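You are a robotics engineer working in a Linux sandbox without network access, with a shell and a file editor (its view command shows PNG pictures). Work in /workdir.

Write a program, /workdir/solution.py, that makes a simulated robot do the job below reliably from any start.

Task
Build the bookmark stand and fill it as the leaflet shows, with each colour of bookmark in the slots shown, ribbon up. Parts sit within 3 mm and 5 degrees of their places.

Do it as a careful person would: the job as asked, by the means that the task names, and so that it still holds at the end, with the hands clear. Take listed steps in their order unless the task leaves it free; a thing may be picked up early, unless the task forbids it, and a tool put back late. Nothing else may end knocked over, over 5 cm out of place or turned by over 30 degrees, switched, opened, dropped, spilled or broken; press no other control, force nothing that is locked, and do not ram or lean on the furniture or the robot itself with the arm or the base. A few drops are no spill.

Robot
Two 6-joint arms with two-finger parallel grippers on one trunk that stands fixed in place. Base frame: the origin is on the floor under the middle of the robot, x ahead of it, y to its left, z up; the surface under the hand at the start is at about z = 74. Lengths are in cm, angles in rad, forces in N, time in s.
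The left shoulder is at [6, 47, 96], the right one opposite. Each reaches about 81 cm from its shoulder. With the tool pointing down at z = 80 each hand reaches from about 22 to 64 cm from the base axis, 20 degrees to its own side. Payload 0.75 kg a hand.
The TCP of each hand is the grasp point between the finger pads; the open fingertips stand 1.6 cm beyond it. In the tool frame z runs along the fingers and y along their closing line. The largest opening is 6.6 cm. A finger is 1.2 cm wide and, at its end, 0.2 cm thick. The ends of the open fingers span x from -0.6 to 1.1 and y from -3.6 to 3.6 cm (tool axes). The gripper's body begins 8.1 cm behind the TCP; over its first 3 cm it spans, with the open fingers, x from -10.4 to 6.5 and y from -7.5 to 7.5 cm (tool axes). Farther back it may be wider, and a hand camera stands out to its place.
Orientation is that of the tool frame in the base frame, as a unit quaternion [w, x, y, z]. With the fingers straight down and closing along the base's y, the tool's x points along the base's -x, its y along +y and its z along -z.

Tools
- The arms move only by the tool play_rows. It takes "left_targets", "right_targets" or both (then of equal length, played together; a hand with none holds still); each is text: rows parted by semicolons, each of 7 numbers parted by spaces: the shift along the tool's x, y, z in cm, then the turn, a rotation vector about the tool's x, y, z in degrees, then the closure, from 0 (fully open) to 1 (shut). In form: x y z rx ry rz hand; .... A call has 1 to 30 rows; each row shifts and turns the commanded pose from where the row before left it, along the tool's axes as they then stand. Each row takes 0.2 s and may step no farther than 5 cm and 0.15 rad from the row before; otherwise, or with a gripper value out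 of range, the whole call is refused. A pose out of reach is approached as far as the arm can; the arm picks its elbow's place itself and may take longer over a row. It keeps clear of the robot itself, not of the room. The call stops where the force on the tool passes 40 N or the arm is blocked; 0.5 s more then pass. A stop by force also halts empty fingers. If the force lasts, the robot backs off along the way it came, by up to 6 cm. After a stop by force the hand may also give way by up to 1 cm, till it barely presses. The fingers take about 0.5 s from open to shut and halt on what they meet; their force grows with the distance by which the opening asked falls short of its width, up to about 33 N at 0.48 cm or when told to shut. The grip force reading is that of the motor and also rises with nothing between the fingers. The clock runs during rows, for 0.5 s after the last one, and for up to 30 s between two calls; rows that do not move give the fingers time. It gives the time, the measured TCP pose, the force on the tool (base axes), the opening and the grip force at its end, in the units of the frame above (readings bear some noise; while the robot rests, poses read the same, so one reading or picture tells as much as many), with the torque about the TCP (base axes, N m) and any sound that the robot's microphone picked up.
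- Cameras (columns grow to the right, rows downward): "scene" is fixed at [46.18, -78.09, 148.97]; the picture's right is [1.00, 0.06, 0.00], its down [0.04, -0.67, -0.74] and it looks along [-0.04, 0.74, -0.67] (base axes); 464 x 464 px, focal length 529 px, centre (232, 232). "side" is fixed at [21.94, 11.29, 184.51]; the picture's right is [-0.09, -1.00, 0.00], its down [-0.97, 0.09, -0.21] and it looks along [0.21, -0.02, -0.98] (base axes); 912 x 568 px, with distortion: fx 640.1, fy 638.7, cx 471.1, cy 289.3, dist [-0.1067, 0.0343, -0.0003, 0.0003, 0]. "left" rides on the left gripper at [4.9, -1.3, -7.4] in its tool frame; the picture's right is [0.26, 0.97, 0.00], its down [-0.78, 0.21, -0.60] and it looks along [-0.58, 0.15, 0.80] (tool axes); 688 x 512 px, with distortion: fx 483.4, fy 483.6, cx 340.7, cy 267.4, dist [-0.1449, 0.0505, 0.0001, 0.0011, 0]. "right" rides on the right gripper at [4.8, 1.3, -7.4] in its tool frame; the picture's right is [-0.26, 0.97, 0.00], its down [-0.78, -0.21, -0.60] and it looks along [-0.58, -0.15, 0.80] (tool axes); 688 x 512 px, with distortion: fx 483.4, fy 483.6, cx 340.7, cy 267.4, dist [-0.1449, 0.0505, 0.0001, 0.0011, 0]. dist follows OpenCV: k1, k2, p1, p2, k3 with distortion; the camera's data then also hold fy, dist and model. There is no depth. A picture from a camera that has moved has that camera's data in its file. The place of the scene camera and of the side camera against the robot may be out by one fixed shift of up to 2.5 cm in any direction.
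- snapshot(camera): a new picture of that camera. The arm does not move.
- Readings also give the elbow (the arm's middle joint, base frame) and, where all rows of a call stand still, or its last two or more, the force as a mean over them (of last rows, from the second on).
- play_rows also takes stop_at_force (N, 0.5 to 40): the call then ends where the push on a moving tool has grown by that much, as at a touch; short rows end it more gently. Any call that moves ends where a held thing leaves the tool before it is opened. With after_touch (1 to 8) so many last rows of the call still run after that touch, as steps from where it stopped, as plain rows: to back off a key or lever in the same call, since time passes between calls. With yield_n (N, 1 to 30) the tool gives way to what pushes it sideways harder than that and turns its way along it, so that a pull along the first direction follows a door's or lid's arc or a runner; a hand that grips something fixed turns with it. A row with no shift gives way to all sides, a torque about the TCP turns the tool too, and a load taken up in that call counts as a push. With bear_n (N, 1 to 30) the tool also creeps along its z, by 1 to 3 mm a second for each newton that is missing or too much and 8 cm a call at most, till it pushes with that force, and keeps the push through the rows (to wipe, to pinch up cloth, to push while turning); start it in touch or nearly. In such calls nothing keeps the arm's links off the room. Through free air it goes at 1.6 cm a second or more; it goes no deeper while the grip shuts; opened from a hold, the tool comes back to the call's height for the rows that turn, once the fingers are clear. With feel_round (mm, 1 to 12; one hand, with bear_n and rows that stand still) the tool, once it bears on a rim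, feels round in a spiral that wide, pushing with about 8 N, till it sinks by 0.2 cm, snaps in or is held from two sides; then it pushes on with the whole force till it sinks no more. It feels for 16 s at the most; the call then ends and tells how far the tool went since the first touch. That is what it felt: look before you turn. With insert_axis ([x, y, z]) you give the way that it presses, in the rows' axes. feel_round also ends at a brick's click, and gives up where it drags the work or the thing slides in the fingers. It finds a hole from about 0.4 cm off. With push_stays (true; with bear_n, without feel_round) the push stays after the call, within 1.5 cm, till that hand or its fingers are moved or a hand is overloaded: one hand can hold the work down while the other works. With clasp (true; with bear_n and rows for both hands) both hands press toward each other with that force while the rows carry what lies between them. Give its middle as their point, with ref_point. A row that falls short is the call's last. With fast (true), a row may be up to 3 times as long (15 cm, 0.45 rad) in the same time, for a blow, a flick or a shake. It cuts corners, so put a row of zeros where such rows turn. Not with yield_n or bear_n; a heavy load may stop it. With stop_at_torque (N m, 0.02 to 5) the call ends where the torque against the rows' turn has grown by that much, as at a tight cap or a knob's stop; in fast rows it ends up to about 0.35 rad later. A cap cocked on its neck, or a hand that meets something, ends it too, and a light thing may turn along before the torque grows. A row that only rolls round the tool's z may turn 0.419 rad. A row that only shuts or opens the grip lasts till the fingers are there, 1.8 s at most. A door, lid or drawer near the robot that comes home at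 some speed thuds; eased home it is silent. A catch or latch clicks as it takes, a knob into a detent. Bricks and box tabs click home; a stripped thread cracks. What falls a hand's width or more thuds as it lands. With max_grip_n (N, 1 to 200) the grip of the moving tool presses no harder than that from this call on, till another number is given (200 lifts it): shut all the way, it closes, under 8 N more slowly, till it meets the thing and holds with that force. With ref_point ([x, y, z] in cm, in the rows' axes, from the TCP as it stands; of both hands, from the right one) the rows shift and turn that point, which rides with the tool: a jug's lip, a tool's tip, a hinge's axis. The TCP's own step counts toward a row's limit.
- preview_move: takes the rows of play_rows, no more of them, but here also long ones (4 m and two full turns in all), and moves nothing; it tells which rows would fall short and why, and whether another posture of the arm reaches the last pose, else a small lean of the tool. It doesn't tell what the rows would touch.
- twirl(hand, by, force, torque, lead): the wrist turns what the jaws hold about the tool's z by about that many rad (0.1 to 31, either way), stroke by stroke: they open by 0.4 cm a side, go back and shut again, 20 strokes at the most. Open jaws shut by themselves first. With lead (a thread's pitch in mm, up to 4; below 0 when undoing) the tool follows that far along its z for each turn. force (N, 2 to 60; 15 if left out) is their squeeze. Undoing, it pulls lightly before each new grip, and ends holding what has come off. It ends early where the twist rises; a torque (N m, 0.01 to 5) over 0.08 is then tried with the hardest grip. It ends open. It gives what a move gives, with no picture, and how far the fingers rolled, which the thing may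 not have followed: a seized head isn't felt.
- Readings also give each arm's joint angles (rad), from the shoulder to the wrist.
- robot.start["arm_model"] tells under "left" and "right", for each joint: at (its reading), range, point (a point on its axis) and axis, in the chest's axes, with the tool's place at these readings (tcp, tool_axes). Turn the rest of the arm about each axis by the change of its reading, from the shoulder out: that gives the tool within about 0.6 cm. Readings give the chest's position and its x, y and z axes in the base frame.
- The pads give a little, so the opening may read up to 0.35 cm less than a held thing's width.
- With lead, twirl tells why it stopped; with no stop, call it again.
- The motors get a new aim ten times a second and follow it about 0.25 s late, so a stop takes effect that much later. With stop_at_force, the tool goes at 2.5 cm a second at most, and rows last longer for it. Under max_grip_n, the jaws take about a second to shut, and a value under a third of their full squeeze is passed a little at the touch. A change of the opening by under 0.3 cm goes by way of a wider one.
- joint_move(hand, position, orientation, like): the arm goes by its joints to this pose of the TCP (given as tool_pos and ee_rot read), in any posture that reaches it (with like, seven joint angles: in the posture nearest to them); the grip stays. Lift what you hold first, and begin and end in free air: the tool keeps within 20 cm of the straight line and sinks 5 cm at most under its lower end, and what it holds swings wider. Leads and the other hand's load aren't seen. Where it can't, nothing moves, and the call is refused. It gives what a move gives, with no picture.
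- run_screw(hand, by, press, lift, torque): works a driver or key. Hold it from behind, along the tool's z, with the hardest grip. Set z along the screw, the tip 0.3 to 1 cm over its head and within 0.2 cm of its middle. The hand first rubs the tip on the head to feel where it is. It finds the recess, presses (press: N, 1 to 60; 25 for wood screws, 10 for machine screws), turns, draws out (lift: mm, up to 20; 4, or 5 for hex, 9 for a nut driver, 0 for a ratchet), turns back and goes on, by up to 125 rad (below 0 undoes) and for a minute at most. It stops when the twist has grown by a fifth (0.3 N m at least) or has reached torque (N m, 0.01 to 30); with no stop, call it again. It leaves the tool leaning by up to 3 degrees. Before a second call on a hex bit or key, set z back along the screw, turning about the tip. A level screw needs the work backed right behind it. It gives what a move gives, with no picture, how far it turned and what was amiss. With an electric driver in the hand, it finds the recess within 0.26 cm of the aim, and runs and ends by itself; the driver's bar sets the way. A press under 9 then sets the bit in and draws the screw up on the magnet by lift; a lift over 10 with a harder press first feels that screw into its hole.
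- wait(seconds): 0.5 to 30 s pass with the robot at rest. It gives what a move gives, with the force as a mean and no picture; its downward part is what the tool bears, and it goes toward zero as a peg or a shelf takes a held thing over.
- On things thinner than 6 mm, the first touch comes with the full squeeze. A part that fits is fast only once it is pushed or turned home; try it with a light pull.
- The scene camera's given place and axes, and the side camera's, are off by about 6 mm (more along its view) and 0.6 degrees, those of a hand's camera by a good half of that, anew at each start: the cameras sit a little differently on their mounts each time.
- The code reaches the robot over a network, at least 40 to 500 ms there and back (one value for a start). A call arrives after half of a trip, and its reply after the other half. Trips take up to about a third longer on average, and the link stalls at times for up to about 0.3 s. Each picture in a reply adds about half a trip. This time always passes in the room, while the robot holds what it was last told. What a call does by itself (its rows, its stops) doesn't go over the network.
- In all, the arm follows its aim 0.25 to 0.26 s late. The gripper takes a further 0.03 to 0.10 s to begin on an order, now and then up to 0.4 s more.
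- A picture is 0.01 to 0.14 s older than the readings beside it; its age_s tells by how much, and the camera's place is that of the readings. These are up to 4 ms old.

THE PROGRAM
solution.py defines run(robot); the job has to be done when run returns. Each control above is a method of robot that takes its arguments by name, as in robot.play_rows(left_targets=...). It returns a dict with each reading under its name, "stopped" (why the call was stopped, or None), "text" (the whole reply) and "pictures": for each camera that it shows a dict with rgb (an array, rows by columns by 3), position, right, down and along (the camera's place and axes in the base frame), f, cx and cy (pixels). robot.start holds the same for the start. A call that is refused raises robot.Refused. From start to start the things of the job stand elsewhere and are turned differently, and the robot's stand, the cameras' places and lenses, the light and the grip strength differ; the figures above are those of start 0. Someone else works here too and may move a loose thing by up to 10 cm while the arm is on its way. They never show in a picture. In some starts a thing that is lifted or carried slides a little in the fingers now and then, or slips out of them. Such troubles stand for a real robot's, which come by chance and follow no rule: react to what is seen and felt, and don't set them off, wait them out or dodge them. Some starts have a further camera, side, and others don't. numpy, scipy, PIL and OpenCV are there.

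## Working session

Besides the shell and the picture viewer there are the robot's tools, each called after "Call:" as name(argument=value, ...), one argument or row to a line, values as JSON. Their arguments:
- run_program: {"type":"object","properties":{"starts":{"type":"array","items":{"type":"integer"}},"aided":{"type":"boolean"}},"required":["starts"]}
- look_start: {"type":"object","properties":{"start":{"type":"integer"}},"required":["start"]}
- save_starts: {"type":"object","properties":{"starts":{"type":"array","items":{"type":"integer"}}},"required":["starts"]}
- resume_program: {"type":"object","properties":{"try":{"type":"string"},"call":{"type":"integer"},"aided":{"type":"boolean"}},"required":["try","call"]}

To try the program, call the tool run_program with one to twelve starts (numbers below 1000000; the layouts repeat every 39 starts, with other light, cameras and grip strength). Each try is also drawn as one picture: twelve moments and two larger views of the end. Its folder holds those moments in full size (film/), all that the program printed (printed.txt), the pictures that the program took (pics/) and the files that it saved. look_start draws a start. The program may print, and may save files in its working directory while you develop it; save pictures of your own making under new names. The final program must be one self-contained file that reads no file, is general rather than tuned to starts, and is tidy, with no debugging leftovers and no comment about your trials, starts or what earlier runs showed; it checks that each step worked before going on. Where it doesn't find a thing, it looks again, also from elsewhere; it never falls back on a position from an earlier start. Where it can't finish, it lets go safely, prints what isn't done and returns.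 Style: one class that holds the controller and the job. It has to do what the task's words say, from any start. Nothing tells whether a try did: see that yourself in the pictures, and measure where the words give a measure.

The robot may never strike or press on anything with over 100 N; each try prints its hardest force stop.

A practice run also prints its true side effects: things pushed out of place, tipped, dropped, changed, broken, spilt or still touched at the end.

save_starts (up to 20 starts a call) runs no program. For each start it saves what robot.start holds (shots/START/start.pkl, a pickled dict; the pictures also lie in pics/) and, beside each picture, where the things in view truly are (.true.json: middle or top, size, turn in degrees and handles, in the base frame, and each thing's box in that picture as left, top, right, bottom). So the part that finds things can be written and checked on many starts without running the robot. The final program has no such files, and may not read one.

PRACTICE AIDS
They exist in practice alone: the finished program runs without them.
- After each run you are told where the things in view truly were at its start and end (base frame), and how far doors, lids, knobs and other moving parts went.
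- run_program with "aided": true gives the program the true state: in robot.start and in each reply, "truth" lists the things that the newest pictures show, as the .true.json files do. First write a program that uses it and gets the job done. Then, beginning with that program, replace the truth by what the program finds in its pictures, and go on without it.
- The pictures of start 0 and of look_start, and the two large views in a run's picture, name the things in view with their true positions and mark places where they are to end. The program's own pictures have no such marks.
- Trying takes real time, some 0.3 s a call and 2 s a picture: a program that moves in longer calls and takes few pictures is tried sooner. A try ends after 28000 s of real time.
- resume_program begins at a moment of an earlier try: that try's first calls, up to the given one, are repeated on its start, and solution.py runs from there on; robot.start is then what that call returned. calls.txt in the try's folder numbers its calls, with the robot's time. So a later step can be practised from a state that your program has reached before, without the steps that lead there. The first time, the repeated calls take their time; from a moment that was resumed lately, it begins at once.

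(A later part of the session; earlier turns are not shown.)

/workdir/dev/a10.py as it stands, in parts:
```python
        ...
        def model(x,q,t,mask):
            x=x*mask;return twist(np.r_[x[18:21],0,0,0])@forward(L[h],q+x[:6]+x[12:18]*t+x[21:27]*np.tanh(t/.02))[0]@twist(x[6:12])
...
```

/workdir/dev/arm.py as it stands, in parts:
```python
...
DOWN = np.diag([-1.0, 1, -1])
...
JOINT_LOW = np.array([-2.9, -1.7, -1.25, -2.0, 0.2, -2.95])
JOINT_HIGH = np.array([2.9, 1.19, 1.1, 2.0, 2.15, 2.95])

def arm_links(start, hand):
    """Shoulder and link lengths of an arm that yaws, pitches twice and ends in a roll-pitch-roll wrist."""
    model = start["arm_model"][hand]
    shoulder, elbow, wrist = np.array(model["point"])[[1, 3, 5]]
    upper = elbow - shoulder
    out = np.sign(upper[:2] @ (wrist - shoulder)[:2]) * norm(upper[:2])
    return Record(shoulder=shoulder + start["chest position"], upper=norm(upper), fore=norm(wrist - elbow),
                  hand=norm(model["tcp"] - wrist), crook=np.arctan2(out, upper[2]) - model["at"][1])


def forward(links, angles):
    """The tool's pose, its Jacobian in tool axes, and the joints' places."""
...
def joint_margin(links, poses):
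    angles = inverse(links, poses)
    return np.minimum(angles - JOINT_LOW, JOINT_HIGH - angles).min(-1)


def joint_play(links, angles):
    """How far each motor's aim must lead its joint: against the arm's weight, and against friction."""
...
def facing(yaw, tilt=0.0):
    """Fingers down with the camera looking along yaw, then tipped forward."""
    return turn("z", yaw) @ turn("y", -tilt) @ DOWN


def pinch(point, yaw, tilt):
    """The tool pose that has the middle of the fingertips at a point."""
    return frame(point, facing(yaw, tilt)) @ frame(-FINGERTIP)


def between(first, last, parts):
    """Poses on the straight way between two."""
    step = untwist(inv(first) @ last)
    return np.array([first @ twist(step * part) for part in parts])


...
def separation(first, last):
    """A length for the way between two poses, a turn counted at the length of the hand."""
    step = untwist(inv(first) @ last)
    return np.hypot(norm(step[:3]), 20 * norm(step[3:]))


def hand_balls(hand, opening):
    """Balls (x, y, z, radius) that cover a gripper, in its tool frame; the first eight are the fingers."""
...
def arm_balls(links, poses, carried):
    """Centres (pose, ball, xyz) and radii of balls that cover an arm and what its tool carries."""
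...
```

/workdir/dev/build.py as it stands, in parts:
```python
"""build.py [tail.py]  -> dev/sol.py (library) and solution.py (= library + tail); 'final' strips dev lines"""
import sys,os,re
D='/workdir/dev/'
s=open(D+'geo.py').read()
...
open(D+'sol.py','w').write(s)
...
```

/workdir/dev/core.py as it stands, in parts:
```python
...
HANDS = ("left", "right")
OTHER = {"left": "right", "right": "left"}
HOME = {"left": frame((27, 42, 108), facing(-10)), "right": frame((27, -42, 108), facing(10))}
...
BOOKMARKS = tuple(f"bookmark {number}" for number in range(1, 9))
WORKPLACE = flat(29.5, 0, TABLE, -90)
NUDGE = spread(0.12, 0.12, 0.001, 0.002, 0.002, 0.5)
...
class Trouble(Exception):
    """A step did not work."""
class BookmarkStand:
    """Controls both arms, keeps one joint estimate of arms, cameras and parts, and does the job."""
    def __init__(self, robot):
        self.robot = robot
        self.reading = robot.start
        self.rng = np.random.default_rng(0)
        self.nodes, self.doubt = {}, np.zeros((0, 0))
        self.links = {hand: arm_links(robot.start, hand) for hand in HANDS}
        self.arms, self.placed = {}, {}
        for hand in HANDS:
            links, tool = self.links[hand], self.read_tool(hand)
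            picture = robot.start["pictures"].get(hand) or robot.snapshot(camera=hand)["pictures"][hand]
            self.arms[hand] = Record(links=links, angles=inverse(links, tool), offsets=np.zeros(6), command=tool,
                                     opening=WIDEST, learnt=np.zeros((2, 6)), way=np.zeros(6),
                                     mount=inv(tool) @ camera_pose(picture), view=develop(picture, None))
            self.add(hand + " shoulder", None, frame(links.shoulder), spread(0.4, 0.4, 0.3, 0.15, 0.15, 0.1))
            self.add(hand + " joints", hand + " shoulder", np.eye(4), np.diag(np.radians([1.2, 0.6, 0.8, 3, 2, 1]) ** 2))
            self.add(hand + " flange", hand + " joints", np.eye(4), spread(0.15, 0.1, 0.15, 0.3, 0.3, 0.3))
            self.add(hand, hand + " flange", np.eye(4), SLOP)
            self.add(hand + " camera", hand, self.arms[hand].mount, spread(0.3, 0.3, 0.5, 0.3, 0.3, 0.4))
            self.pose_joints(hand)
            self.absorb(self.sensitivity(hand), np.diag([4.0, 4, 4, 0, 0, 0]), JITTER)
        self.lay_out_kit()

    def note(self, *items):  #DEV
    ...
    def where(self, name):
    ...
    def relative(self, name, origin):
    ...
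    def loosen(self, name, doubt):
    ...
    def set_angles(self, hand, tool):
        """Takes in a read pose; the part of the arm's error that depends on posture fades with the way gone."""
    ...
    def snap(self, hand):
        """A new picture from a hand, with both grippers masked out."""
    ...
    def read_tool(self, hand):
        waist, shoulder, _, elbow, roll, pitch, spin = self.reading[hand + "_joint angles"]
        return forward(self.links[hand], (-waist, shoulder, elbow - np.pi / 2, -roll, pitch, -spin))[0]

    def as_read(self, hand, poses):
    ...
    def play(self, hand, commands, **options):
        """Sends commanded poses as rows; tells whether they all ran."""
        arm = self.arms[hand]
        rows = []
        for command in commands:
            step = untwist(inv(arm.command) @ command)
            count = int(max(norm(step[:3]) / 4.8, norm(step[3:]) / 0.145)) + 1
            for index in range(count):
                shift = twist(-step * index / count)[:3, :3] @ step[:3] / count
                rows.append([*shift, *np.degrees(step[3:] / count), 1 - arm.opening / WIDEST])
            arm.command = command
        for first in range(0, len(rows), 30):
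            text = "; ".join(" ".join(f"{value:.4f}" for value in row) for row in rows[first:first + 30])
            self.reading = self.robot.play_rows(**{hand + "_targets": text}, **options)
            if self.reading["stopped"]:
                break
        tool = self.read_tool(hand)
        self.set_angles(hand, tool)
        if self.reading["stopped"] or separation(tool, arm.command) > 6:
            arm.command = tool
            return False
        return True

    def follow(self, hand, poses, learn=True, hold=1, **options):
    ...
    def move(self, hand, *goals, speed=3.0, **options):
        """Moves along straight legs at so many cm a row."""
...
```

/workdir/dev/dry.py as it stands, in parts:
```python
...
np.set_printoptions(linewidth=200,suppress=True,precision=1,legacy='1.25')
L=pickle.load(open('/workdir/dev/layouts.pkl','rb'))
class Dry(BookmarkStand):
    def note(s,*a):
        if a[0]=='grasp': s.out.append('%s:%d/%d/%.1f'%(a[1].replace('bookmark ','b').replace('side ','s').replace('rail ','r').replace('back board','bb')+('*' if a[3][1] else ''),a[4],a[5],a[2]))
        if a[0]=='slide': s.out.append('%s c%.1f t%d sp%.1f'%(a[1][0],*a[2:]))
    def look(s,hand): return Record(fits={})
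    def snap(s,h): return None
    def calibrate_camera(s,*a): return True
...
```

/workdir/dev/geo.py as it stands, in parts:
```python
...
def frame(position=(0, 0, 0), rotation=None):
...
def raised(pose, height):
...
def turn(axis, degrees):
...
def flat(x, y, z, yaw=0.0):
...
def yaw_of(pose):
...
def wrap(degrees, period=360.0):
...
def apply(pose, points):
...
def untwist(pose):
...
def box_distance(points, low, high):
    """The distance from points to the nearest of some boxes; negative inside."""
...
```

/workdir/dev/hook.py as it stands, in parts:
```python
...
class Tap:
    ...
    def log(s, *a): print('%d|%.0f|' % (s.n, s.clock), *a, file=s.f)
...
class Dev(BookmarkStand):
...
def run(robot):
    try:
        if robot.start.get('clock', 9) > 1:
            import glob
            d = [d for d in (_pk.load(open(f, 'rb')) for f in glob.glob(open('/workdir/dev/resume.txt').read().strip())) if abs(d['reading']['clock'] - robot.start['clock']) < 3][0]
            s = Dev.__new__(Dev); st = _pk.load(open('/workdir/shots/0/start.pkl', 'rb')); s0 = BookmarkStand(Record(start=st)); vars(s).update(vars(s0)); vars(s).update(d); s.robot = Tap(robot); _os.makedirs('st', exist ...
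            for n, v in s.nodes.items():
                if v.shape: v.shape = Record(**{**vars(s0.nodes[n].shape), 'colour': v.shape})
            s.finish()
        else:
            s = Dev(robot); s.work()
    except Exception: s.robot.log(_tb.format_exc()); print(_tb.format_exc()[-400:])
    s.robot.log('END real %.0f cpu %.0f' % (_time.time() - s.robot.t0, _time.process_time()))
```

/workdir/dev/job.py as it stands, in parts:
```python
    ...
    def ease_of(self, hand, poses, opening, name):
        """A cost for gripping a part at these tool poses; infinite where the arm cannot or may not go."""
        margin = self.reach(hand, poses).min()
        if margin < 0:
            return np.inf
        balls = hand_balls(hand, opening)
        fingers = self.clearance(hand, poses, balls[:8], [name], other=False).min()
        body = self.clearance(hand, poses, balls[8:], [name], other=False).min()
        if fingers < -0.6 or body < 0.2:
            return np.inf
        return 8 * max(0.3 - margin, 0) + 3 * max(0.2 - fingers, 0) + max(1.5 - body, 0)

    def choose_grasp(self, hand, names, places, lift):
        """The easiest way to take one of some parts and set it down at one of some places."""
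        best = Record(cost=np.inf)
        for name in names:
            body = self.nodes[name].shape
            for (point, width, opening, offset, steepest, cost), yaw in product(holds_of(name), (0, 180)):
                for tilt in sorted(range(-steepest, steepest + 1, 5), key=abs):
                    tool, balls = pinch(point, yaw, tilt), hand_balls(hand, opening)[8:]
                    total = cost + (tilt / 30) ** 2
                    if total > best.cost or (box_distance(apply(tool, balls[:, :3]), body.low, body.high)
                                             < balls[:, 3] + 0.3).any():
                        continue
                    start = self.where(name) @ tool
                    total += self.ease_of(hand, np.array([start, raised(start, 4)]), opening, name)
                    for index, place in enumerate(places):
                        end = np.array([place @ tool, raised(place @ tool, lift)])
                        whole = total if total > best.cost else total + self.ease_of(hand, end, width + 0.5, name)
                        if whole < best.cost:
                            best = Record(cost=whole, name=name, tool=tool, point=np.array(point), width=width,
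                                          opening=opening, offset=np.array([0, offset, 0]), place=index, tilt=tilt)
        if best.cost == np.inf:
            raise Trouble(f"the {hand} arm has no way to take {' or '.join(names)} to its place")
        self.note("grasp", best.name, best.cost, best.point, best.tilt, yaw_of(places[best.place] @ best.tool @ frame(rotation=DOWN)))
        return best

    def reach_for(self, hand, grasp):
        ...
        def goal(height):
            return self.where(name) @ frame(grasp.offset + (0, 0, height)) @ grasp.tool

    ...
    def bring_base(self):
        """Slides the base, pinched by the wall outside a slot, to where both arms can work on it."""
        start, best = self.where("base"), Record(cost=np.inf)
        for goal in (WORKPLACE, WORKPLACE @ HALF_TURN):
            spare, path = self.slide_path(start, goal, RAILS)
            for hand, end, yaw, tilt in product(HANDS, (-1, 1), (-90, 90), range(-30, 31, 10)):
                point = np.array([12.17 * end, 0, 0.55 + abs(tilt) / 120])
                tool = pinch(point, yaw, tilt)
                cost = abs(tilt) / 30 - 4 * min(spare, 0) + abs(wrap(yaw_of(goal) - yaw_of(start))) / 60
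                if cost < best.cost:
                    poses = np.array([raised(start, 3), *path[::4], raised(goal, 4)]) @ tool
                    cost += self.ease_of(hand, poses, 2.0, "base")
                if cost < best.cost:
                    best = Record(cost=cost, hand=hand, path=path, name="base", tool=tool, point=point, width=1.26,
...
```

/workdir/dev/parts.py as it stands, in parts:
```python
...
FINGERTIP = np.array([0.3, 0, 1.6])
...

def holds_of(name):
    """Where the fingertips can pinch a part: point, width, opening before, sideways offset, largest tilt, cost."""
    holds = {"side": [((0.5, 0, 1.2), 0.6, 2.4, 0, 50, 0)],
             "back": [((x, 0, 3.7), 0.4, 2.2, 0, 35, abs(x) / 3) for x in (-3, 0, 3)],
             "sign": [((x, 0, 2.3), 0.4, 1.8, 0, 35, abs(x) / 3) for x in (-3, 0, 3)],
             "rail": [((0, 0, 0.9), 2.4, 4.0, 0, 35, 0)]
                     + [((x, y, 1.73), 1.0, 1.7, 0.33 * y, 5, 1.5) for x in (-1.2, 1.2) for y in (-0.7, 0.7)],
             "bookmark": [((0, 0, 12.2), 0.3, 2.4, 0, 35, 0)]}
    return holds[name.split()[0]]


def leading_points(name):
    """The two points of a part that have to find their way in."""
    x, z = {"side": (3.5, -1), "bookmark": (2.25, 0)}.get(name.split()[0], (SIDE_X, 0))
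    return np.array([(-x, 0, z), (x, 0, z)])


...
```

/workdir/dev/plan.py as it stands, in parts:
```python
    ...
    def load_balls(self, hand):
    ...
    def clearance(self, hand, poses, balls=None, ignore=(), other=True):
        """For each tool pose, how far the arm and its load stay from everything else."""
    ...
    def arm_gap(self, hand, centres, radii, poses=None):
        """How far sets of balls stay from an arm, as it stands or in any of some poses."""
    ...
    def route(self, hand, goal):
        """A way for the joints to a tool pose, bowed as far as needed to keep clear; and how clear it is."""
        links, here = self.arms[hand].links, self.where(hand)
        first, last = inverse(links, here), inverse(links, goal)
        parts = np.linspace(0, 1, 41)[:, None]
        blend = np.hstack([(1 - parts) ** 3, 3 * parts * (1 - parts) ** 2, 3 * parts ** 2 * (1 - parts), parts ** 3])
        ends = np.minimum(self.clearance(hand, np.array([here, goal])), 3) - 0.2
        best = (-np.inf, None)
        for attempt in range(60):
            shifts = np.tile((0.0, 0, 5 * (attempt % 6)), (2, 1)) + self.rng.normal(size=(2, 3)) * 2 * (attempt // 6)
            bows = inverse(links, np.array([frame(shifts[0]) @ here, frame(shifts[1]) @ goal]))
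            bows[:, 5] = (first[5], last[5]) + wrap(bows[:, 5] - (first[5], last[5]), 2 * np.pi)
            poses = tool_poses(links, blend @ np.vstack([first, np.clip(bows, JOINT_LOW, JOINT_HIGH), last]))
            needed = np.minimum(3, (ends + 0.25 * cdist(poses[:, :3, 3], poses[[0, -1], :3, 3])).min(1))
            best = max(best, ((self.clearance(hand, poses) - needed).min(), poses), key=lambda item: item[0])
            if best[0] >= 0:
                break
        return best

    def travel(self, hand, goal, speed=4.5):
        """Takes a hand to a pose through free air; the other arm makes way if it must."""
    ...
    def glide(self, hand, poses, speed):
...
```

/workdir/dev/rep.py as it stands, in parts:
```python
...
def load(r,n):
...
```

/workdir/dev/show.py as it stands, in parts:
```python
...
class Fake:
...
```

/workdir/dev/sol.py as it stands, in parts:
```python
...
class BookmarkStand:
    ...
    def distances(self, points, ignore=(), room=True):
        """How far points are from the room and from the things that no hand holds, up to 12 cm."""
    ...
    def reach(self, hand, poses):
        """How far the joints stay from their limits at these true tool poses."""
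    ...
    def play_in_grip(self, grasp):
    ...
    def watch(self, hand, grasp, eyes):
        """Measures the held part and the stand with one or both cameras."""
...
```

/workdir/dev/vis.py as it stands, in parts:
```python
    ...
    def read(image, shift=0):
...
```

```bash
cd /workdir/dev && export OMP_NUM_THREADS=1; python3 - <<'EOF'
s=open('job.py').read()
a=s.index('    def choose_grasp');b=s.index('        if best.cost == np.inf:\n            raise Trouble(f"the {hand} arm has no way')
s=s[:a]+'''    def choose_grasp(self, hand, names, places, lift):
        """The easiest way to take one of some parts and set it down at one of some places."""
        best = Record(cost=np.inf)
        for grasp in sorted((grasp for name in names for grasp in grasps_of(name)), key=lambda grasp: grasp.cost):
            body, balls = self.nodes[grasp.name].shape, hand_balls(hand, grasp.opening)[8:]
            if grasp.cost > best.cost:
                break
            if (box_distance(apply(grasp.tool, balls[:, :3]), body.low, body.high) < balls[:, 3] + 0.3).any():
                continue
            cost = grasp.cost + self.choose_lean(hand, grasp)
            for index, place in enumerate(places):
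                end = np.array([place @ grasp.tool, raised(place @ grasp.tool, lift)])
                whole = cost if cost > best.cost else cost + self.ease_of(hand, end, grasp.width + 0.5, grasp.name)
                if whole < best.cost:
                    best = Record(**{**vars(grasp), "cost": whole, "place": index})
'''+s[b:]
s=s.replace('''    def choose_grasp(''','''    def choose_lean(self, hand, grasp):
        """Lets the hand lean a little sideways as it takes hold, where that helps its reach; gives the cost."""
        least = np.inf
        for lean in sorted(range(-grasp.lean, grasp.lean + 1, 4), key=abs):
            if abs(lean) / 8 < least:
                tool = frame(grasp.point, turn("x", lean)) @ frame(-grasp.point) @ grasp.tool
                start = self.where(grasp.name) @ tool
                cost = abs(lean) / 8 + self.ease_of(hand, np.array([start, raised(start, 4)]), grasp.opening, grasp.name)
                if cost < least:
                    least, grasp.taking = cost, tool
        return least

    def choose_grasp(''')
s=s.replace("frame(grasp.offset + (0, 0, height)) @ grasp.tool","frame(grasp.offset + (0, 0, height)) @ grasp.taking")
s=s.replace("8 * max(0.3 - margin, 0)","150 * max(0.2 - margin, 0) ** 2")
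s=s.replace('''yaw_of(places[best.place] @ best.tool @ frame(rotation=DOWN)))''','''yaw_of(places[best.place] @ best.tool @ frame(rotation=DOWN)), 57.3 * norm(untwist(inv(best.tool) @ best.taking)[3:]))''')
a=s.index('            for hand, end, yaw, tilt in product(HANDS');b=s.index('        if best.cost == np.inf:\n            raise Trouble("the base')
s=s[:a]+'''            for hand, grasp in product(HANDS, grasps_of("base")):
                cost = grasp.cost - 4 * min(spare, 0) + abs(wrap(yaw_of(goal) - yaw_of(start))) / 60
                if cost < best.cost:
                    poses = np.array([raised(start, 3), *path[::4], raised(goal, 4)]) @ grasp.tool
                    cost += self.ease_of(hand, poses, grasp.opening, grasp.name)
                if cost < best.cost:
                    best = Record(**{**vars(grasp), "cost": cost, "hand": hand, "path": path, "spare": spare})
'''+s[b:]
open('job.py','w').write(s)
s=open('parts.py').read()
a=s.index('def holds_of');b=s.index('def leading_points')
s=s[:a]+s[b:]
open('parts.py','w').write(s)
s=open('arm.py').read()
a=s.index('def pinch');b=s.index('def between')
s=s[:a]+'''def grasps_of(name):
    """The ways to pinch a thing. With an offset, one fingertip goes into a slot and the other outside its wall."""
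    def holds(point, width, opening, steepest, lean, cost=0.0, offset=(0, 0, 0), yaws=(0, 180)):
        for yaw, tilt in product(yaws, range(-steepest, steepest + 1, 5)):
            tool = frame(point, facing(yaw, tilt)) @ frame(-FINGERTIP)
            yield Record(name=name, point=np.array(point, float), tool=tool, taking=tool, width=width, opening=opening,
                         lean=lean, offset=np.array(offset, float), tilt=tilt, cost=cost + (tilt / 30) ** 2)

    ways = {"base": [holds((12.17 * end, 0, 0.65), 1.26, 2.1, 35, 0, 0, (0.16 * end, 0, 0), (-90, 90)) for end in (-1, 1)],
            "side": [holds((x, 0, z), 0.6, 2.4, 45, 12, cost) for x, z, cost in ((0.5, 1.2, 0), (2, 3.2, 0.3))],
            "back": [holds((x, 0, 3.7), 0.4, 2.2, 35, 8, abs(x) / 3) for x in (-3, 0, 3)],
            "sign": [holds((x, 0, 2.3), 0.4, 1.8, 35, 8, abs(x) / 3) for x in (-3, 0, 3)],
            "rail": [holds((0, 0, 0.9), 2.4, 4.0, 35, 0)]
                    + [holds((x, y, 1.73), 1.0, 1.7, 5, 0, 1.5, (0, y / 3, 0)) for x in (-1.2, 1.2) for y in (-0.7, 0.7)],
            "bookmark": [holds((0, 0, 12.2), 0.3, 2.4, 35, 8)]}
    return [grasp for way in ways[name.split()[0]] for grasp in way]


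'''+s[b:]
s=s.replace("JOINT_HIGH = np.array([2.9, 1.19,","JOINT_HIGH = np.array([2.9, 1.2,")
open('arm.py','w').write(s)
s=open('dry.py').read()
s=s.replace("'%s:%d/%d/%.1f'","'%s:%d,%.0f/%d/%.1f'").replace("a[4],a[5],a[2]","a[4],a[6],a[5],a[2]").replace("L=pickle","import sol,os\nif os.environ.get('W'): x,y,w=map(float,os.environ['W'].split(','));sol.WORKPLACE=flat(x,y,74,w)\nL=pickle")
open('dry.py','w').write(s)
EOF
python3 build.py dev; for w in 29,4,-90 27.5,3,-90 27.5,6,-90 28,4,-100; do echo $w; W=$w python3 dry.py 0 13; done
```

```text
29,4,-90
0 10s 1441 r c1.2 t0 sp0.4 s1:15,0/0/0.6 s2:15,12/0/1.8 bb:0,0/-89/0.0 r1*:0,0/-89/2.6 r2:0,0/-89/0.2 sign:0,0/-89/0.0 b2:-15,0/-89/0.3 router-0.4 router-0.5 b4:5,0/90/0.0 b1:0,0/-89/0.0 b3:0,0/-89/0.0 b8:-25,0/-89/0.7 b6:-15,0/-89/0.2 router-0.5 router-0.6 b7:0,0/-89/0.0 b5:0,0/-89/0.0
13 8s 1331 l c0.3 t0 sp2.0 s1:10,0/0/0.5 s2:0,4/179/0.5 bb:0,0/-90/0.0 r1*:0,0/-90/2.6 r2:0,0/-90/0.2 sign:0,0/-90/0.0 b2:-15,0/-90/0.3 b4:5,0/89/0.0 b1:0,0/-90/0.0 b3:0,0/-90/0.0 b8:-25,0/-90/0.7 b6:-20,0/-90/0.5 router-0.3 b7:-10,0/-90/0.1 b5:-25,4/-90/1.2
27.5,3,-90
0 10s 1471 r c1.2 t0 sp0.4 s1:20,0/0/0.9 s2:15,12/0/1.9 bb:0,0/-89/0.0 r1*:0,0/90/2.6 r2:0,0/-89/0.7 sign:0,0/-89/0.0 b2:15,0/90/0.2 router-0.7 b4:0,0/90/0.0 router-0.4 b1:0,0/90/0.0 b3:0,0/-89/0.0 b8:-20,0/-89/0.4 b6:-10,0/-89/0.1 router-0.4 router-0.7 b7:0,0/-89/0.0 b5:0,0/-89/0.0
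13 10s 1462 l c0.3 t0 sp0.5 s1:15,0/0/0.8 s2:0,4/-180/0.5 bb:0,0/-89/0.0 r1*:0,0/90/2.6 r2:0,0/-89/0.7 sign:0,0/-89/0.0 b2:15,0/90/0.2 router-0.8 router-1.2 b4:0,0/90/0.0 b1:0,0/90/0.0 b3:0,0/-89/0.0 b8:-20,0/-89/0.4 router-0.9 b6:-20,0/-89/0.5 b7:-10,0/-89/0.1 b5:-25,4/-89/1.2
27.5,6,-90
0 10s 1529 r c1.2 t0 sp0.2 s1:0,4/180/0.5 s2:15,12/0/1.9 bb:0,0/-89/0.0 r1*:0,0/-89/2.6 r2:0,0/-89/0.7 sign:0,0/-89/0.0 b2:20,0/90/0.4 router-0.6 router-0.5 b4:10,0/90/0.1 b1:0,0/90/0.0 b3:0,0/-89/0.0 b8:-30,0/-89/1.0 router-0.7 b6:-15,0/-89/0.2 b7:-5,0/-89/0.0 b5:0,0/-89/0.0
13 11s 1500 l c0.3 t0 sp0.5 s1:0,0/0/0.0 s2:0,4/180/0.5 bb:0,0/-89/0.0 r1*:0,0/-89/2.6 r2:0,0/-89/0.7 sign:0,0/-89/0.0 b2:20,0/90/0.4 router-1.3 b4:10,0/90/0.1 router-0.5 b1:0,0/90/0.0 b3:0,0/-89/0.0 b8:-30,0/-89/1.0 b6:-20,0/-89/0.5 b7:-10,0/-89/0.1 b5:-25,4/-89/1.2
28,4,-100
0 10s 1611 r c4.4 t0 sp-0.8 s1:5,4/-10/0.5 s2:15,12/-10/1.8 bb:0,0/-100/0.0 r1*:0,0/80/2.6 r2:0,0/80/0.3 sign:0,0/-100/0.0 b2:20,0/80/0.4 router-0.5 b4:5,0/80/0.0 router-0.3 b1:0,0/80/0.0 b3:0,0/80/0.0 b8:25,0/80/0.7 router-0.5 b6:10,0/80/0.1 router-0.4 router-0.6 b7:0,0/80/0.0 b5:0,0/80/0.0
13 8s 1464 l c3.4 t0 sp-0.8 s1:5,0/-10/0.1 s2:0,4/169/0.5 bb:0,0/-100/0.0 r1*:0,0/-100/2.6 r2:0,0/79/0.3 sign:0,0/-100/0.0 b2:20,0/79/0.4 router-1.1 router-0.9 b4:5,0/79/0.0 b1:0,0/79/0.0 b3:0,0/79/0.0 b8:25,0/79/0.7 b6:25,0/79/0.7 router-0.4 router-0.3 b7:10,0/79/0.1 b5:-25,4/-100/1.2
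```

```bash
cd /workdir/dev && export OMP_NUM_THREADS=1; sed -i 's/WORKPLACE = flat(29.5, 0, TABLE, -90)/WORKPLACE = flat(29, 4, TABLE, -90)/' core.py; sed -i 's/5 \* (attempt % 6)/(0, 4, 8, 14, 22, 32)[attempt % 6]/; s/ends + 0.25 \* cdist/ends + 0.15 * cdist/' plan.py; python3 build.py dev
(python3 dry.py $(seq 0 19) > /tmp/d1 &  python3 dry.py $(seq 20 38) > /tmp/d2; wait); cat > dsum.py <<'EOF'
for l in open('/tmp/d1').readlines()+open('/tmp/d2').readlines():
    w=l.split();bad=[x for x in w[3:] if (x.startswith('route') and float(x[6:])<-.8) or x.startswith(('REACH','NOVIEW')) or (':' in x and float(x.split('/')[-1])>(3 if '*' in x else 2.2))]
    print(w[0],*w[3:7],*bad,'PARK'*(sum(x.startswith(('r1','r2')) for x in w)-2),l[l.find('TROUBLE'):-1],end=' | ')
EOF
python3 dsum.py
```

```text
0 r c1.2 t0 sp0.4   | 1 r c1.4 t0 sp0.9   | 2 TROUBLE the base is  TROUBLE the base is out of reach | 3 r c1.5 t0 sp0.9 PARK  | 4 TROUBLE the base is  TROUBLE the base is out of reach | 5 r c1.3 t0 sp0.5 PARK  | 6 l c1.4 t0 sp2.0   | 7 r c0.8 t0 sp2.0   | 8 l c0.2 t0 sp0.1 router-0.9   | 9 l c0.1 t0 sp1.5   | 10 r c1.5 t0 sp0.8 PARKPARK  | 11 TROUBLE the base is  TROUBLE the base is out of reach | 12 r c2.0 t30 sp1.0 routel-1.5 PARK  | 13 l c0.3 t0 sp2.0   | 14 l c1.1 t0 sp2.0 router-1.0   | 15 l c0.8 t0 sp0.0   | 16 l c0.7 t0 sp1.1 PARK  | 17 r c1.4 t0 sp1.6 PARK  | 18 l c1.2 t0 sp0.2   | 19 r c1.1 t0 sp2.0   | 20 l c1.5 t-5 sp2.0   | 21 r c0.4 t5 sp0.1 PARK  | 22 l c0.5 t0 sp0.5   | 23 l c6.0 t25 sp0.9 PARK  | 24 l c1.4 t20 sp0.7 PARK  | 25 r c2.3 t30 sp0.7 PARK  | 26 l c1.2 t-5 sp2.0 PARK  | 27 l c1.1 t0 sp0.4   | 28 l c1.1 t0 sp0.9   | 29 l c1.2 t0 sp2.0   | 30 l c0.1 t0 sp1.4 PARK  | 31 TROUBLE the base is  TROUBLE the base is out of reach | 32 r c1.2 t0 sp0.2 PARK  | 33 TROUBLE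 the base is  TROUBLE the base is out of reach | 34 l c0.2 t0 sp0.5 PARK  | 35 l c0.1 t0 sp0.9   | 36 l c2.0 t25 sp0.2   | 37 r c1.0 t0 sp1.1   | 38 r c0.9 t0 sp0.5 PARK  | 
```

Call:
run_program(
  starts=[13,0],
  aided=true,
)

```text
start 13: the program ran to its end; ended at 10 s after 5 calls; force stops 0; side effects: none; picture: runs/010_start13/film.png
truly, at the start (base frame, cm): bookmark stand base middle [46.0, 9.8, 74.7], turned -105.0 degrees; stepped side middle [63.9, 49.7, 80.1], turned -90.0 degrees; stepped side middle [63.9, 35.3, 80.1], turned -90.0 degrees; slotted rail middle [34.7, 43.0, 75.1], turned 63.0 degrees; slotted rail middle [50.7, 42.5, 75.9], turned -90.0 degrees; pink sign middle [55.3, 42.5, 76.8], turned -90.0 degrees; blue back board middle [59.5, 42.5, 77.6], turned -90.0 degrees; green bookmark middle [59.1, -22.6, 82.7], turned -83.0 degrees; pink bookmark middle [50.8, -29.4, 82.7], turned -83.0 degrees; yellow bookmark middle [48.6, -12.1, 82.7], turned -83.0 degrees; blue bookmark middle [58.2, -16.9, 82.7], turned -83.0 degrees; yellow bookmark middle [59.8, -28.3, 82.7], turned -83.0 degrees; blue bookmark middle [50.2, -23.6, 82.7], turned -83.0 degrees; green bookmark middle [49.5, -17.8, 82.7], turned -83.0 degrees; pink bookmark middle [57.8, -11.1, 82.7], turned -83.0 degrees; wood parts board middle [54.5, 42.5, 75.9], turned -90.0 degrees
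truly, at the end (base frame, cm): bookmark stand base middle [46.0, 9.8, 74.7], turned -105.0 degrees; stepped side middle [63.9, 49.7, 80.1], turned -90.0 degrees; stepped side middle [63.9, 35.3, 80.1], turned -90.0 degrees; slotted rail middle [34.7, 43.0, 75.1], turned 63.0 degrees; slotted rail middle [50.7, 42.5, 75.9], turned -90.0 degrees; pink sign middle [55.3, 42.5, 76.8], turned -90.0 degrees; blue back board middle [59.5, 42.5, 77.6], turned -90.0 degrees; green bookmark middle [59.1, -22.6, 82.7], turned -83.0 degrees; pink bookmark middle [50.8, -29.4, 82.7], turned -83.0 degrees; yellow bookmark middle [48.6, -12.1, 82.7], turned -83.0 degrees; blue bookmark middle [58.2, -16.9, 82.7], turned -83.0 degrees; yellow bookmark middle [59.8, -28.3, 82.7], turned -83.0 degrees; blue bookmark middle [50.2, -23.6, 82.7], turned -83.0 degrees; green bookmark middle [49.5, -17.8, 82.7], turned -83.0 degrees; pink bookmark middle [57.8, -11.1, 82.7], turned -83.0 degrees; wood parts board middle [54.5, 42.5, 75.9], turned -90.0 degrees
e "solution.py", line 1153, in look_at
    self.travel(hand, pose)
    ~~~~~~~~~~~^^^^^^^^^^^^
  File "solution.py", line 1023, in travel
    self.glide(hand, poses, speed)
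    ~~~~~~~~~~^^^^^^^^^^^^^^^^^^^^
  File "solution.py", line 1030, in glide
    raise Trouble(f"the {hand} arm was stopped on its way: {self.reading['stopped']}")
<run_path>.Trouble: the right arm was stopped on its way: None

start 0: the program ran to its end; ended at 10 s after 5 calls; force stops 0; side effects: none; picture: runs/010_start0/film.png
truly, at the start (base frame, cm): bookmark stand base middle [49.9, -6.3, 74.7], turned -161.0 degrees; stepped side middle [63.9, 34.7, 80.1], turned -90.0 degrees; stepped side middle [63.9, 20.3, 80.1], turned -90.0 degrees; slotted rail middle [38.8, 29.9, 75.6], turned 130.0 degrees; slotted rail middle [50.7, 27.5, 75.9], turned -90.0 degrees; pink sign middle [55.3, 27.5, 76.8], turned -90.0 degrees; blue back board middle [59.5, 27.5, 77.6], turned -90.0 degrees; green bookmark middle [58.1, -37.0, 82.7], turned -91.0 degrees; pink bookmark middle [49.0, -42.7, 82.7], turned -91.0 degrees; yellow bookmark middle [48.9, -25.3, 82.7], turned -91.0 degrees; blue bookmark middle [57.8, -31.2, 82.7], turned -91.0 degrees; yellow bookmark middle [58.0, -42.8, 82.7], turned -91.0 degrees; blue bookmark middle [49.1, -36.9, 82.7], turned -91.0 degrees; green bookmark middle [49.1, -31.1, 82.7], turned -91.0 degrees; pink bookmark middle [58.2, -25.4, 82.7], turned -91.0 degrees; bookmark holder middle [53.5, -34.1, 75.6], turned -91.0 degrees
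truly, at the end (base frame, cm): bookmark stand base middle [49.9, -6.3, 74.7], turned -161.0 degrees; stepped side middle [63.9, 34.7, 80.1], turned -90.0 degrees; stepped side middle [63.9, 20.3, 80.1], turned -90.0 degrees; slotted rail middle [38.8, 29.9, 75.6], turned 130.0 degrees; slotted rail middle [50.7, 27.5, 75.9], turned -90.0 degrees; pink sign middle [55.3, 27.5, 76.8], turned -90.0 degrees; blue back board middle [59.5, 27.5, 77.6], turned -90.0 degrees; green bookmark middle [58.1, -37.0, 82.7], turned -91.0 degrees; pink bookmark middle [49.0, -42.7, 82.7], turned -91.0 degrees; yellow bookmark middle [48.9, -25.3, 82.7], turned -91.0 degrees; blue bookmark middle [57.8, -31.2, 82.7], turned -91.0 degrees; yellow bookmark middle [58.0, -42.8, 82.7], turned -91.0 degrees; blue bookmark middle [49.1, -36.9, 82.7], turned -91.0 degrees; green bookmark middle [49.1, -31.1, 82.7], turned -91.0 degrees; pink bookmark middle [58.2, -25.4, 82.7], turned -91.0 degrees; bookmark holder middle [53.5, -34.1, 75.6], turned -91.0 degrees
e "solution.py", line 1153, in look_at
    self.travel(hand, pose)
    ~~~~~~~~~~~^^^^^^^^^^^^
  File "solution.py", line 1023, in travel
    self.glide(hand, poses, speed)
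    ~~~~~~~~~~^^^^^^^^^^^^^^^^^^^^
  File "solution.py", line 1030, in glide
    raise Trouble(f"the {hand} arm was stopped on its way: {self.reading['stopped']}")
<run_path>.Trouble: the right arm was stopped on its way: None
```

```bash
cd /workdir/dev && export OMP_NUM_THREADS=1; python3 - <<'EOF'
s=open('core.py').read()
s=s.replace('''        return forward(self.links[hand], (-waist, shoulder, elbow - np.pi / 2, -roll, pitch, -spin))[0]
''','''        sign = self.links[hand].mirror
        return forward(self.links[hand], (sign * waist, shoulder, elbow - np.pi / 2, sign * roll, pitch, sign * spin))[0]
''')
open('core.py','w').write(s)
s=open('arm.py').read()
s=s.replace('''- model["at"][1])''','''- model["at"][1],
                  mirror=np.sign(model["axis"][0][2]))''')
open('arm.py','w').write(s)
EOF
python3 build.py dev; cat > b5.py <<'EOF'
import sys;sys.argv=['',sys.argv[1]]
from dry import *
print(s.links['right'].mirror,BookmarkStand(Fake(st)).arms['right'].mount[:3,3])
for c,T in L[k]:
    if c=='pine': B=T
def info(h,P,o,n):
    b=hand_balls(h,o);c,r=arm_balls(s.links[h],P[None],b);d=(s.distances(c,[n])-r)[0]
    return 'm%.2f f%.1f(%d) b%.1f(%d)'%(s.reach(h,P[None])[0],d[:8].min(),d[:8].argmin(),d[8:].min(),8+d[8:].argmin())
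for g in grasps_of('base'):
    if g.tilt in(-20,20) and s.reach('left',(B@g.tool)[None])[0]>0: print(g.point,g.tilt,info('left',B@g.tool,2.1,'base'))
EOF
python3 b5.py 2;python3 b5.py 11
```

```text
2 0s 0 TROUBLE the base is out of reach
1.0 [ 4.9  1.4 -7.3]
[-12.2   0.    0.7] -20 m0.26 f0.6(0) b5.0(17)
[-12.2   0.    0.7] 20 m0.25 f0.6(0) b5.2(12)
11 0s 0 TROUBLE the base is out of reach
1.0 [ 4.9  1.2 -7.3]
[-12.2   0.    0.7] -20 m0.45 f0.6(0) b4.7(17)
[-12.2   0.    0.7] 20 m0.10 f0.6(0) b2.6(13)
[-12.2   0.    0.7] -20 m0.07 f0.6(0) b0.3(17)
[-12.2   0.    0.7] 20 m0.45 f0.6(0) b5.8(12)
```

Call:
run_program(
  starts=[13,0],
  aided=true,
)

```text
start 13: the program ran to its end; ended at 116 s after 79 calls; force stops 0; side effects: none; picture: runs/011_start13/film.png
truly, at the start (base frame, cm): bookmark stand base middle [46.0, 9.8, 74.7], turned -105.0 degrees; stepped side middle [63.9, 49.7, 80.1], turned -90.0 degrees; stepped side middle [63.9, 35.3, 80.1], turned -90.0 degrees; slotted rail middle [34.7, 43.0, 75.1], turned 63.0 degrees; slotted rail middle [50.7, 42.5, 75.9], turned -90.0 degrees; pink sign middle [55.3, 42.5, 76.8], turned -90.0 degrees; blue back board middle [59.5, 42.5, 77.6], turned -90.0 degrees; green bookmark middle [59.1, -22.6, 82.7], turned -83.0 degrees; pink bookmark middle [50.8, -29.4, 82.7], turned -83.0 degrees; yellow bookmark middle [48.6, -12.1, 82.7], turned -83.0 degrees; blue bookmark middle [58.2, -16.9, 82.7], turned -83.0 degrees; yellow bookmark middle [59.8, -28.3, 82.7], turned -83.0 degrees; blue bookmark middle [50.2, -23.6, 82.7], turned -83.0 degrees; green bookmark middle [49.5, -17.8, 82.7], turned -83.0 degrees; pink bookmark middle [57.8, -11.1, 82.7], turned -83.0 degrees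; wood parts board middle [54.5, 42.5, 75.9], turned -90.0 degrees
truly, at the end (base frame, cm): bookmark stand base middle [30.7, 3.6, 74.7], turned -91.0 degrees; stepped side middle [63.9, 49.7, 80.1], turned -90.0 degrees; stepped side middle [30.7, -7.6, 77.7], turned -1.0 degrees; slotted rail middle [34.7, 43.0, 75.1], turned 63.0 degrees; slotted rail middle [50.7, 42.5, 75.9], turned -90.0 degrees; pink sign middle [55.3, 42.5, 76.8], turned -90.0 degrees; blue back board middle [59.5, 42.5, 77.6], turned -90.0 degrees; green bookmark middle [59.1, -22.6, 82.7], turned -83.0 degrees; pink bookmark middle [50.8, -29.4, 82.7], turned -83.0 degrees; yellow bookmark middle [48.6, -12.1, 82.7], turned -83.0 degrees; blue bookmark middle [58.2, -16.9, 82.7], turned -83.0 degrees; yellow bookmark middle [59.8, -28.3, 82.7], turned -83.0 degrees; blue bookmark middle [50.2, -23.6, 82.7], turned -83.0 degrees; green bookmark middle [49.5, -17.8, 82.7], turned -83.0 degrees; pink bookmark middle [57.8, -11.1, 82.7], turned -83.0 degrees; bookmark holder middle [54.2, -20.2, 75.6], turned -83.0 degrees
e "solution.py", line 1155, in look_at
    self.travel(hand, pose)
    ~~~~~~~~~~~^^^^^^^^^^^^
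  File "solution.py", line 1025, in travel
    self.glide(hand, poses, speed)
    ~~~~~~~~~~^^^^^^^^^^^^^^^^^^^^
  File "solution.py", line 1032, in glide
    raise Trouble(f"the {hand} arm was stopped on its way: {self.reading['stopped']}")
<run_path>.Trouble: the right arm was stopped on its way: None

start 0: the program ran to its end; ended at 122 s after 62 calls; force stops 0; side effects: none; picture: runs/011_start0/film.png
truly, at the start (base frame, cm): bookmark stand base middle [49.9, -6.3, 74.7], turned -161.0 degrees; stepped side middle [63.9, 34.7, 80.1], turned -90.0 degrees; stepped side middle [63.9, 20.3, 80.1], turned -90.0 degrees; slotted rail middle [38.8, 29.9, 75.6], turned 130.0 degrees; slotted rail middle [50.7, 27.5, 75.9], turned -90.0 degrees; pink sign middle [55.3, 27.5, 76.8], turned -90.0 degrees; blue back board middle [59.5, 27.5, 77.6], turned -90.0 degrees; green bookmark middle [58.1, -37.0, 82.7], turned -91.0 degrees; pink bookmark middle [49.0, -42.7, 82.7], turned -91.0 degrees; yellow bookmark middle [48.9, -25.3, 82.7], turned -91.0 degrees; blue bookmark middle [57.8, -31.2, 82.7], turned -91.0 degrees; yellow bookmark middle [58.0, -42.8, 82.7], turned -91.0 degrees; blue bookmark middle [49.1, -36.9, 82.7], turned -91.0 degrees; green bookmark middle [49.1, -31.1, 82.7], turned -91.0 degrees; pink bookmark middle [58.2, -25.4, 82.7], turned -91.0 degrees; bookmark holder middle [53.5, -34.1, 75.6], turned -91.0 degrees
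truly, at the end (base frame, cm): bookmark stand base middle [29.6, 3.7, 74.7], turned -91.0 degrees; stepped side middle [29.3, -7.5, 77.7], turned -1.0 degrees; stepped side middle [63.9, 20.3, 80.1], turned -90.0 degrees; slotted rail middle [38.8, 29.9, 75.6], turned 130.0 degrees; slotted rail middle [50.7, 27.5, 75.9], turned -90.0 degrees; pink sign middle [55.3, 27.5, 76.8], turned -90.0 degrees; blue back board middle [59.5, 27.5, 77.6], turned -90.0 degrees; green bookmark middle [58.1, -37.0, 82.7], turned -91.0 degrees; pink bookmark middle [49.0, -42.7, 82.7], turned -91.0 degrees; yellow bookmark middle [48.9, -25.3, 82.7], turned -91.0 degrees; blue bookmark middle [57.8, -31.2, 82.7], turned -91.0 degrees; yellow bookmark middle [58.0, -42.8, 82.7], turned -91.0 degrees; blue bookmark middle [49.1, -36.9, 82.7], turned -91.0 degrees; green bookmark middle [49.1, -31.1, 82.7], turned -91.0 degrees; pink bookmark middle [58.2, -25.4, 82.7], turned -91.0 degrees; bookmark holder middle [53.5, -34.1, 75.6], turned -91.0 degrees
e "solution.py", line 1155, in look_at
    self.travel(hand, pose)
    ~~~~~~~~~~~^^^^^^^^^^^^
  File "solution.py", line 1025, in travel
    self.glide(hand, poses, speed)
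    ~~~~~~~~~~^^^^^^^^^^^^^^^^^^^^
  File "solution.py", line 1032, in glide
    raise Trouble(f"the {hand} arm was stopped on its way: {self.reading['stopped']}")
<run_path>.Trouble: the right arm was stopped on its way: None
```

```bash
cd /workdir && cat > dev/lg <<'EOF'
#!/bin/bash
# lg RUN_START [grep-args] : log without SEE/cand lines
d=$(ls -d /workdir/runs/${1/_/_start} | tail -1); shift
grep -v " SEE \| cand \| colour \|^  *[~^]" $d/log.txt | tr -s ' ' | sed 's/\[ /[/g; s/ \]/]/g; s/\b0\.\([0-9]\)/.\1/g; s/|[0-9]*|//' | grep "${@:-.}" | cut -c1-260
EOF
chmod +x dev/lg; dev/lg 011_13 -v "^ "; dev/lg 011_0 -v "^ " | tail -16
```

```text
8 slide left .21 0 .795
21 at grasp [-.09 .01 .08 .12 -.32 .14]
22 width 1.24 [-.03 -.03 .08 .08 -.21 .14]
29 STEP right side
29 grasp side 2 .736 [.5 0. 1.2] 20 .893 .0
33 refit rack [-.09 -.45 .27 -.88 .37 -.38] .713 .648
37 at grasp [-.03 .05 .1 .1 -.21 .32]
38 width .57 [-.06 .12 .04 -.14 .11 .5]
42 in hand [-.11 -.02 -.18 .17 3.78 -.74]
45 hover [.28 .29 1.32 .28 .26 1.33] [.03 .02 .02 .21 .17 .21]
49 settled [.03 .07 1.42 .03 .08 1.39]
50 entry [.15 -0. .87 .15 -.02 .9] [.3, -1.4, 5.6]
51 seen [.19 .03 .91 .19 .05 .95]
55 hover [.23 -.07 1.89 .23 -.06 1.93] [.03 .02 .02 .26 .21 .27]
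60 settled [-.12 .08 1.29 -.12 .08 1.29]
61 entry [.05 -.06 .88 .05 -.04 .93] [-3.8, 9.6, 6.5]
62 seen [.14 .01 .89 .14 .03 .96]
66 hover [.03 -.15 1.44 .03 -.12 1.44] [.03 .02 .02 .25 .21 .27]
71 settled [-.08 .28 1.24 -.08 .33 1.2]
72 entry [.08 -.12 .62 .08 -.13 .63] [1.1, -1.7, 2.9]
73 down [.02 -.11 -.05 .02 -.15 -.03] [-3.3, 9.9, 4.6]
74 seen [.05 .01 .02 .05 -0. .07]
78 PLACED right side [.04 -.02 .06 -.08 -.36 .03]
78 STEP left side
78 grasp side 1 .0 [.5 0. 1.2] 0 -.443 .0
79 TEXT None ['right hand out of reach, approached as far as the arm can: row 6 (row 6: the arm would meet the other arm; short by 2.5 cm and .035 rad)']
79 Traceback (most recent call last):
<run_path>.Trouble: the right arm was stopped on its way: None

79 END real 92 cpu 13
45 settled [.07 -0. 1.34 .07 .03 1.36]
46 entry [.07 -.21 .97 .07 -.19 .98] [-5.4, 11.4, 5.7]
47 seen [.06 -.22 .96 .06 -.18 .96]
51 hover [-.04 .03 1.66 -.04 .06 1.63] [.08 .02 .04 .21 .33 .25]
54 settled [-0. .04 1.32 -0. -.04 1.34]
55 entry [.07 -.02 .66 .07 -.03 .68] [-1.7, 2.7, 2.4]
56 down [.08 0. -0. .08 -.01 .01] [-4.9, 12.0, 4.3]
57 seen [.08 0. -0. .08 0. .01]
61 PLACED right side [-0. .01 0. .21 -.04 .15]
61 STEP left side
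61 grasp side 2 1.973 [.5 0. 1.2] 15 -1.691 12.001
62 TEXT None ['right hand out of reach, approached as far as the arm can: row 9 (row 9: the arm would meet the other arm; short by 2.8 cm and .087 rad)']
62 Traceback (most recent call last):
<run_path>.Trouble: the right arm was stopped on its way: None

62 END real 88 cpu 12
```

```bash
cd /workdir/dev && python3 - <<'EOF'
s=open('hook.py').read()
a=s.index("            import glob");b=s.index("            s = Dev.__new__")
s=s[:a]+'''            d = _pk.load(open(open('/workdir/dev/resume.txt').read().strip(), 'rb'))
'''+s[b:]
open('hook.py','w').write(s)
s=open('core.py').read()
s=s.replace('''            if self.reading["stopped"]:
                break
        tool = self.read_tool(hand)
        self.set_angles(hand, tool)
        if self.reading["stopped"] or separation(tool, arm.command) > 6:
            arm.command = tool
            return False
        return True
''','''            self.set_angles(hand, self.read_tool(hand))
            if self.reading["stopped"] or "out of reach" in self.reading["text"]:
                arm.command, arm.in_step = self.read_tool(hand), False
                return False
        return True

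    def renew_command(self, hand):
        """Rows only give steps, so after a call that fell short the aim is set outright. Needs free air."""
        arm = self.arms[hand]
        aim = forward(arm.links, arm.angles + joint_play(arm.links, arm.angles)[0])[0]
        try:
            self.reading = self.robot.joint_move(
                hand=hand, position=aim[:3, 3].tolist(), like=list(self.reading[hand + "_joint angles"]),
                orientation=np.roll(Rotation.from_matrix(aim[:3, :3]).as_quat(), 1).tolist())
        except self.robot.Refused:
            return
        self.set_angles(hand, self.read_tool(hand))
        arm.command, arm.in_step, arm.learnt = aim, not self.reading["stopped"], np.zeros((2, 6))
''').replace("way=np.zeros(6),\n","way=np.zeros(6), in_step=False,\n")
open('core.py','w').write(s)
s=open('plan.py').read()
s=s.replace('''        self.glide(hand, poses, speed)

''','''        self.glide(hand, poses, speed)
        if not self.arms[hand].in_step and self.clearance(hand, goal[None])[0] > 3:
            self.renew_command(hand)

''')
open('plan.py','w').write(s)
s=open('dry.py').read()
s=s.replace("    def snap(s,h)","    def renew_command(s,h): pass\n    def snap(s,h)")
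open('dry.py','w').write(s)
EOF
cat > exp4.py <<'EOF'
#---
def insert(self, hand, grasp, step, place):
    name, eye = grasp.name, OTHER[hand]; arm = self.arms[hand]
    goal = lambda h, d=(0, 0, 0): self.where("base") @ raised(place, h) @ frame(d) @ self.relative(hand, name)
    errors = lambda: (apply(inv(place) @ self.relative(name, "base"), leading_points(name)) - leading_points(name)).mean(0)
    self.travel(hand, goal(step.depth + 2.2)); self.renew_command(hand); self.watch(hand, grasp, (eye, hand))
    for i in range(18):
        d = np.r_[self.rng.normal(size=2) * .12, 0]
        self.move(hand, goal(step.depth + .4, d), speed=1.0); e0 = errors()
        self.move(hand, goal(step.depth - .5, d), speed=.3, learn=False); e1 = errors(); t = self.robot.clock; txt = ''
        if e1[2] > step.depth - .22:
            if i % 3:
                c = arm.command; u = np.arange(1, 25); r = .7 * np.minimum(np.minimum(u / 3, .45 + u / 36), (24 - u) / 4)
                self.play(hand, [frame((a * np.cos(k * 1.0), a * np.sin(k * 1.0), 0)) @ c for a, k in zip(r, u)]); txt = 'OWN'
            else:
                self.play(hand, [arm.command] * 2, bear_n=6, feel_round=5, insert_axis=(-arm.command[2, :3]).tolist()); txt = 'FEEL'; arm.in_step = False
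        e2 = errors(); t = self.robot.clock - t; B = self.where('base'); H = self.relative(name, hand)
        self.play(hand, [raised(arm.command, h) for h in np.linspace(.4, 4, 6)])
        if not arm.in_step: self.renew_command(hand)
        self.loosen('base', 4 * NUDGE); self.loosen(name, self.play_in_grip(grasp)); self.watch(hand, grasp, (eye,))
        self.note('T', e0[:2], e1, txt, e2, '%.0fs' % t, 'base', (untwist(inv(B) @ self.where('base')) * _DEG)[[0, 1, 5]], 'grip', (untwist(inv(H) @ self.relative(name, hand)) * _DEG)[3:5])
    self.move(hand, goal(4)); out = []
    P = self.where(hand); a = self.arms[eye]; self.travel(eye, HOME[eye])
    for i in range(250):
        T = frame(P[:3, 3] + self.rng.uniform((-14, -32, 0), (18, -4, 30)), facing(self.rng.uniform(-60, 150), self.rng.uniform(-10, 50)))
        g = self.arm_gap(hand, *arm_balls(a.links, T[None], self.load_balls(eye)), self.read_tool(hand)[None])[0]
        if joint_margin(a.links, T) < .05 or not 0 < g < 14: continue
        d = untwist(inv(a.command) @ T); r = self.robot.r.preview_move(right_targets=' '.join('%.4f' % v for v in [*d[:3], *np.degrees(d[3:]), 0]))
        out.append((T, g, r['text']))
    _pk.dump((out, self.read_tool(hand), self.links, a.command), open('out.pkl', 'wb'))
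    raise Trouble('done')
Dev.insert = insert
_f = Dev.finish
def finish(s):
    for a in s.arms.values(): a.in_step = True
    _f(s)
Dev.finish = finish
EOF
python3 build.py exp4.py; echo /workdir/runs/011_start13/st/step29.state > resume.txt; ls ../runs/011_start13/st/*.state
```

```text
../runs/011_start13/st/step29.state
../runs/011_start13/st/step78.state
```

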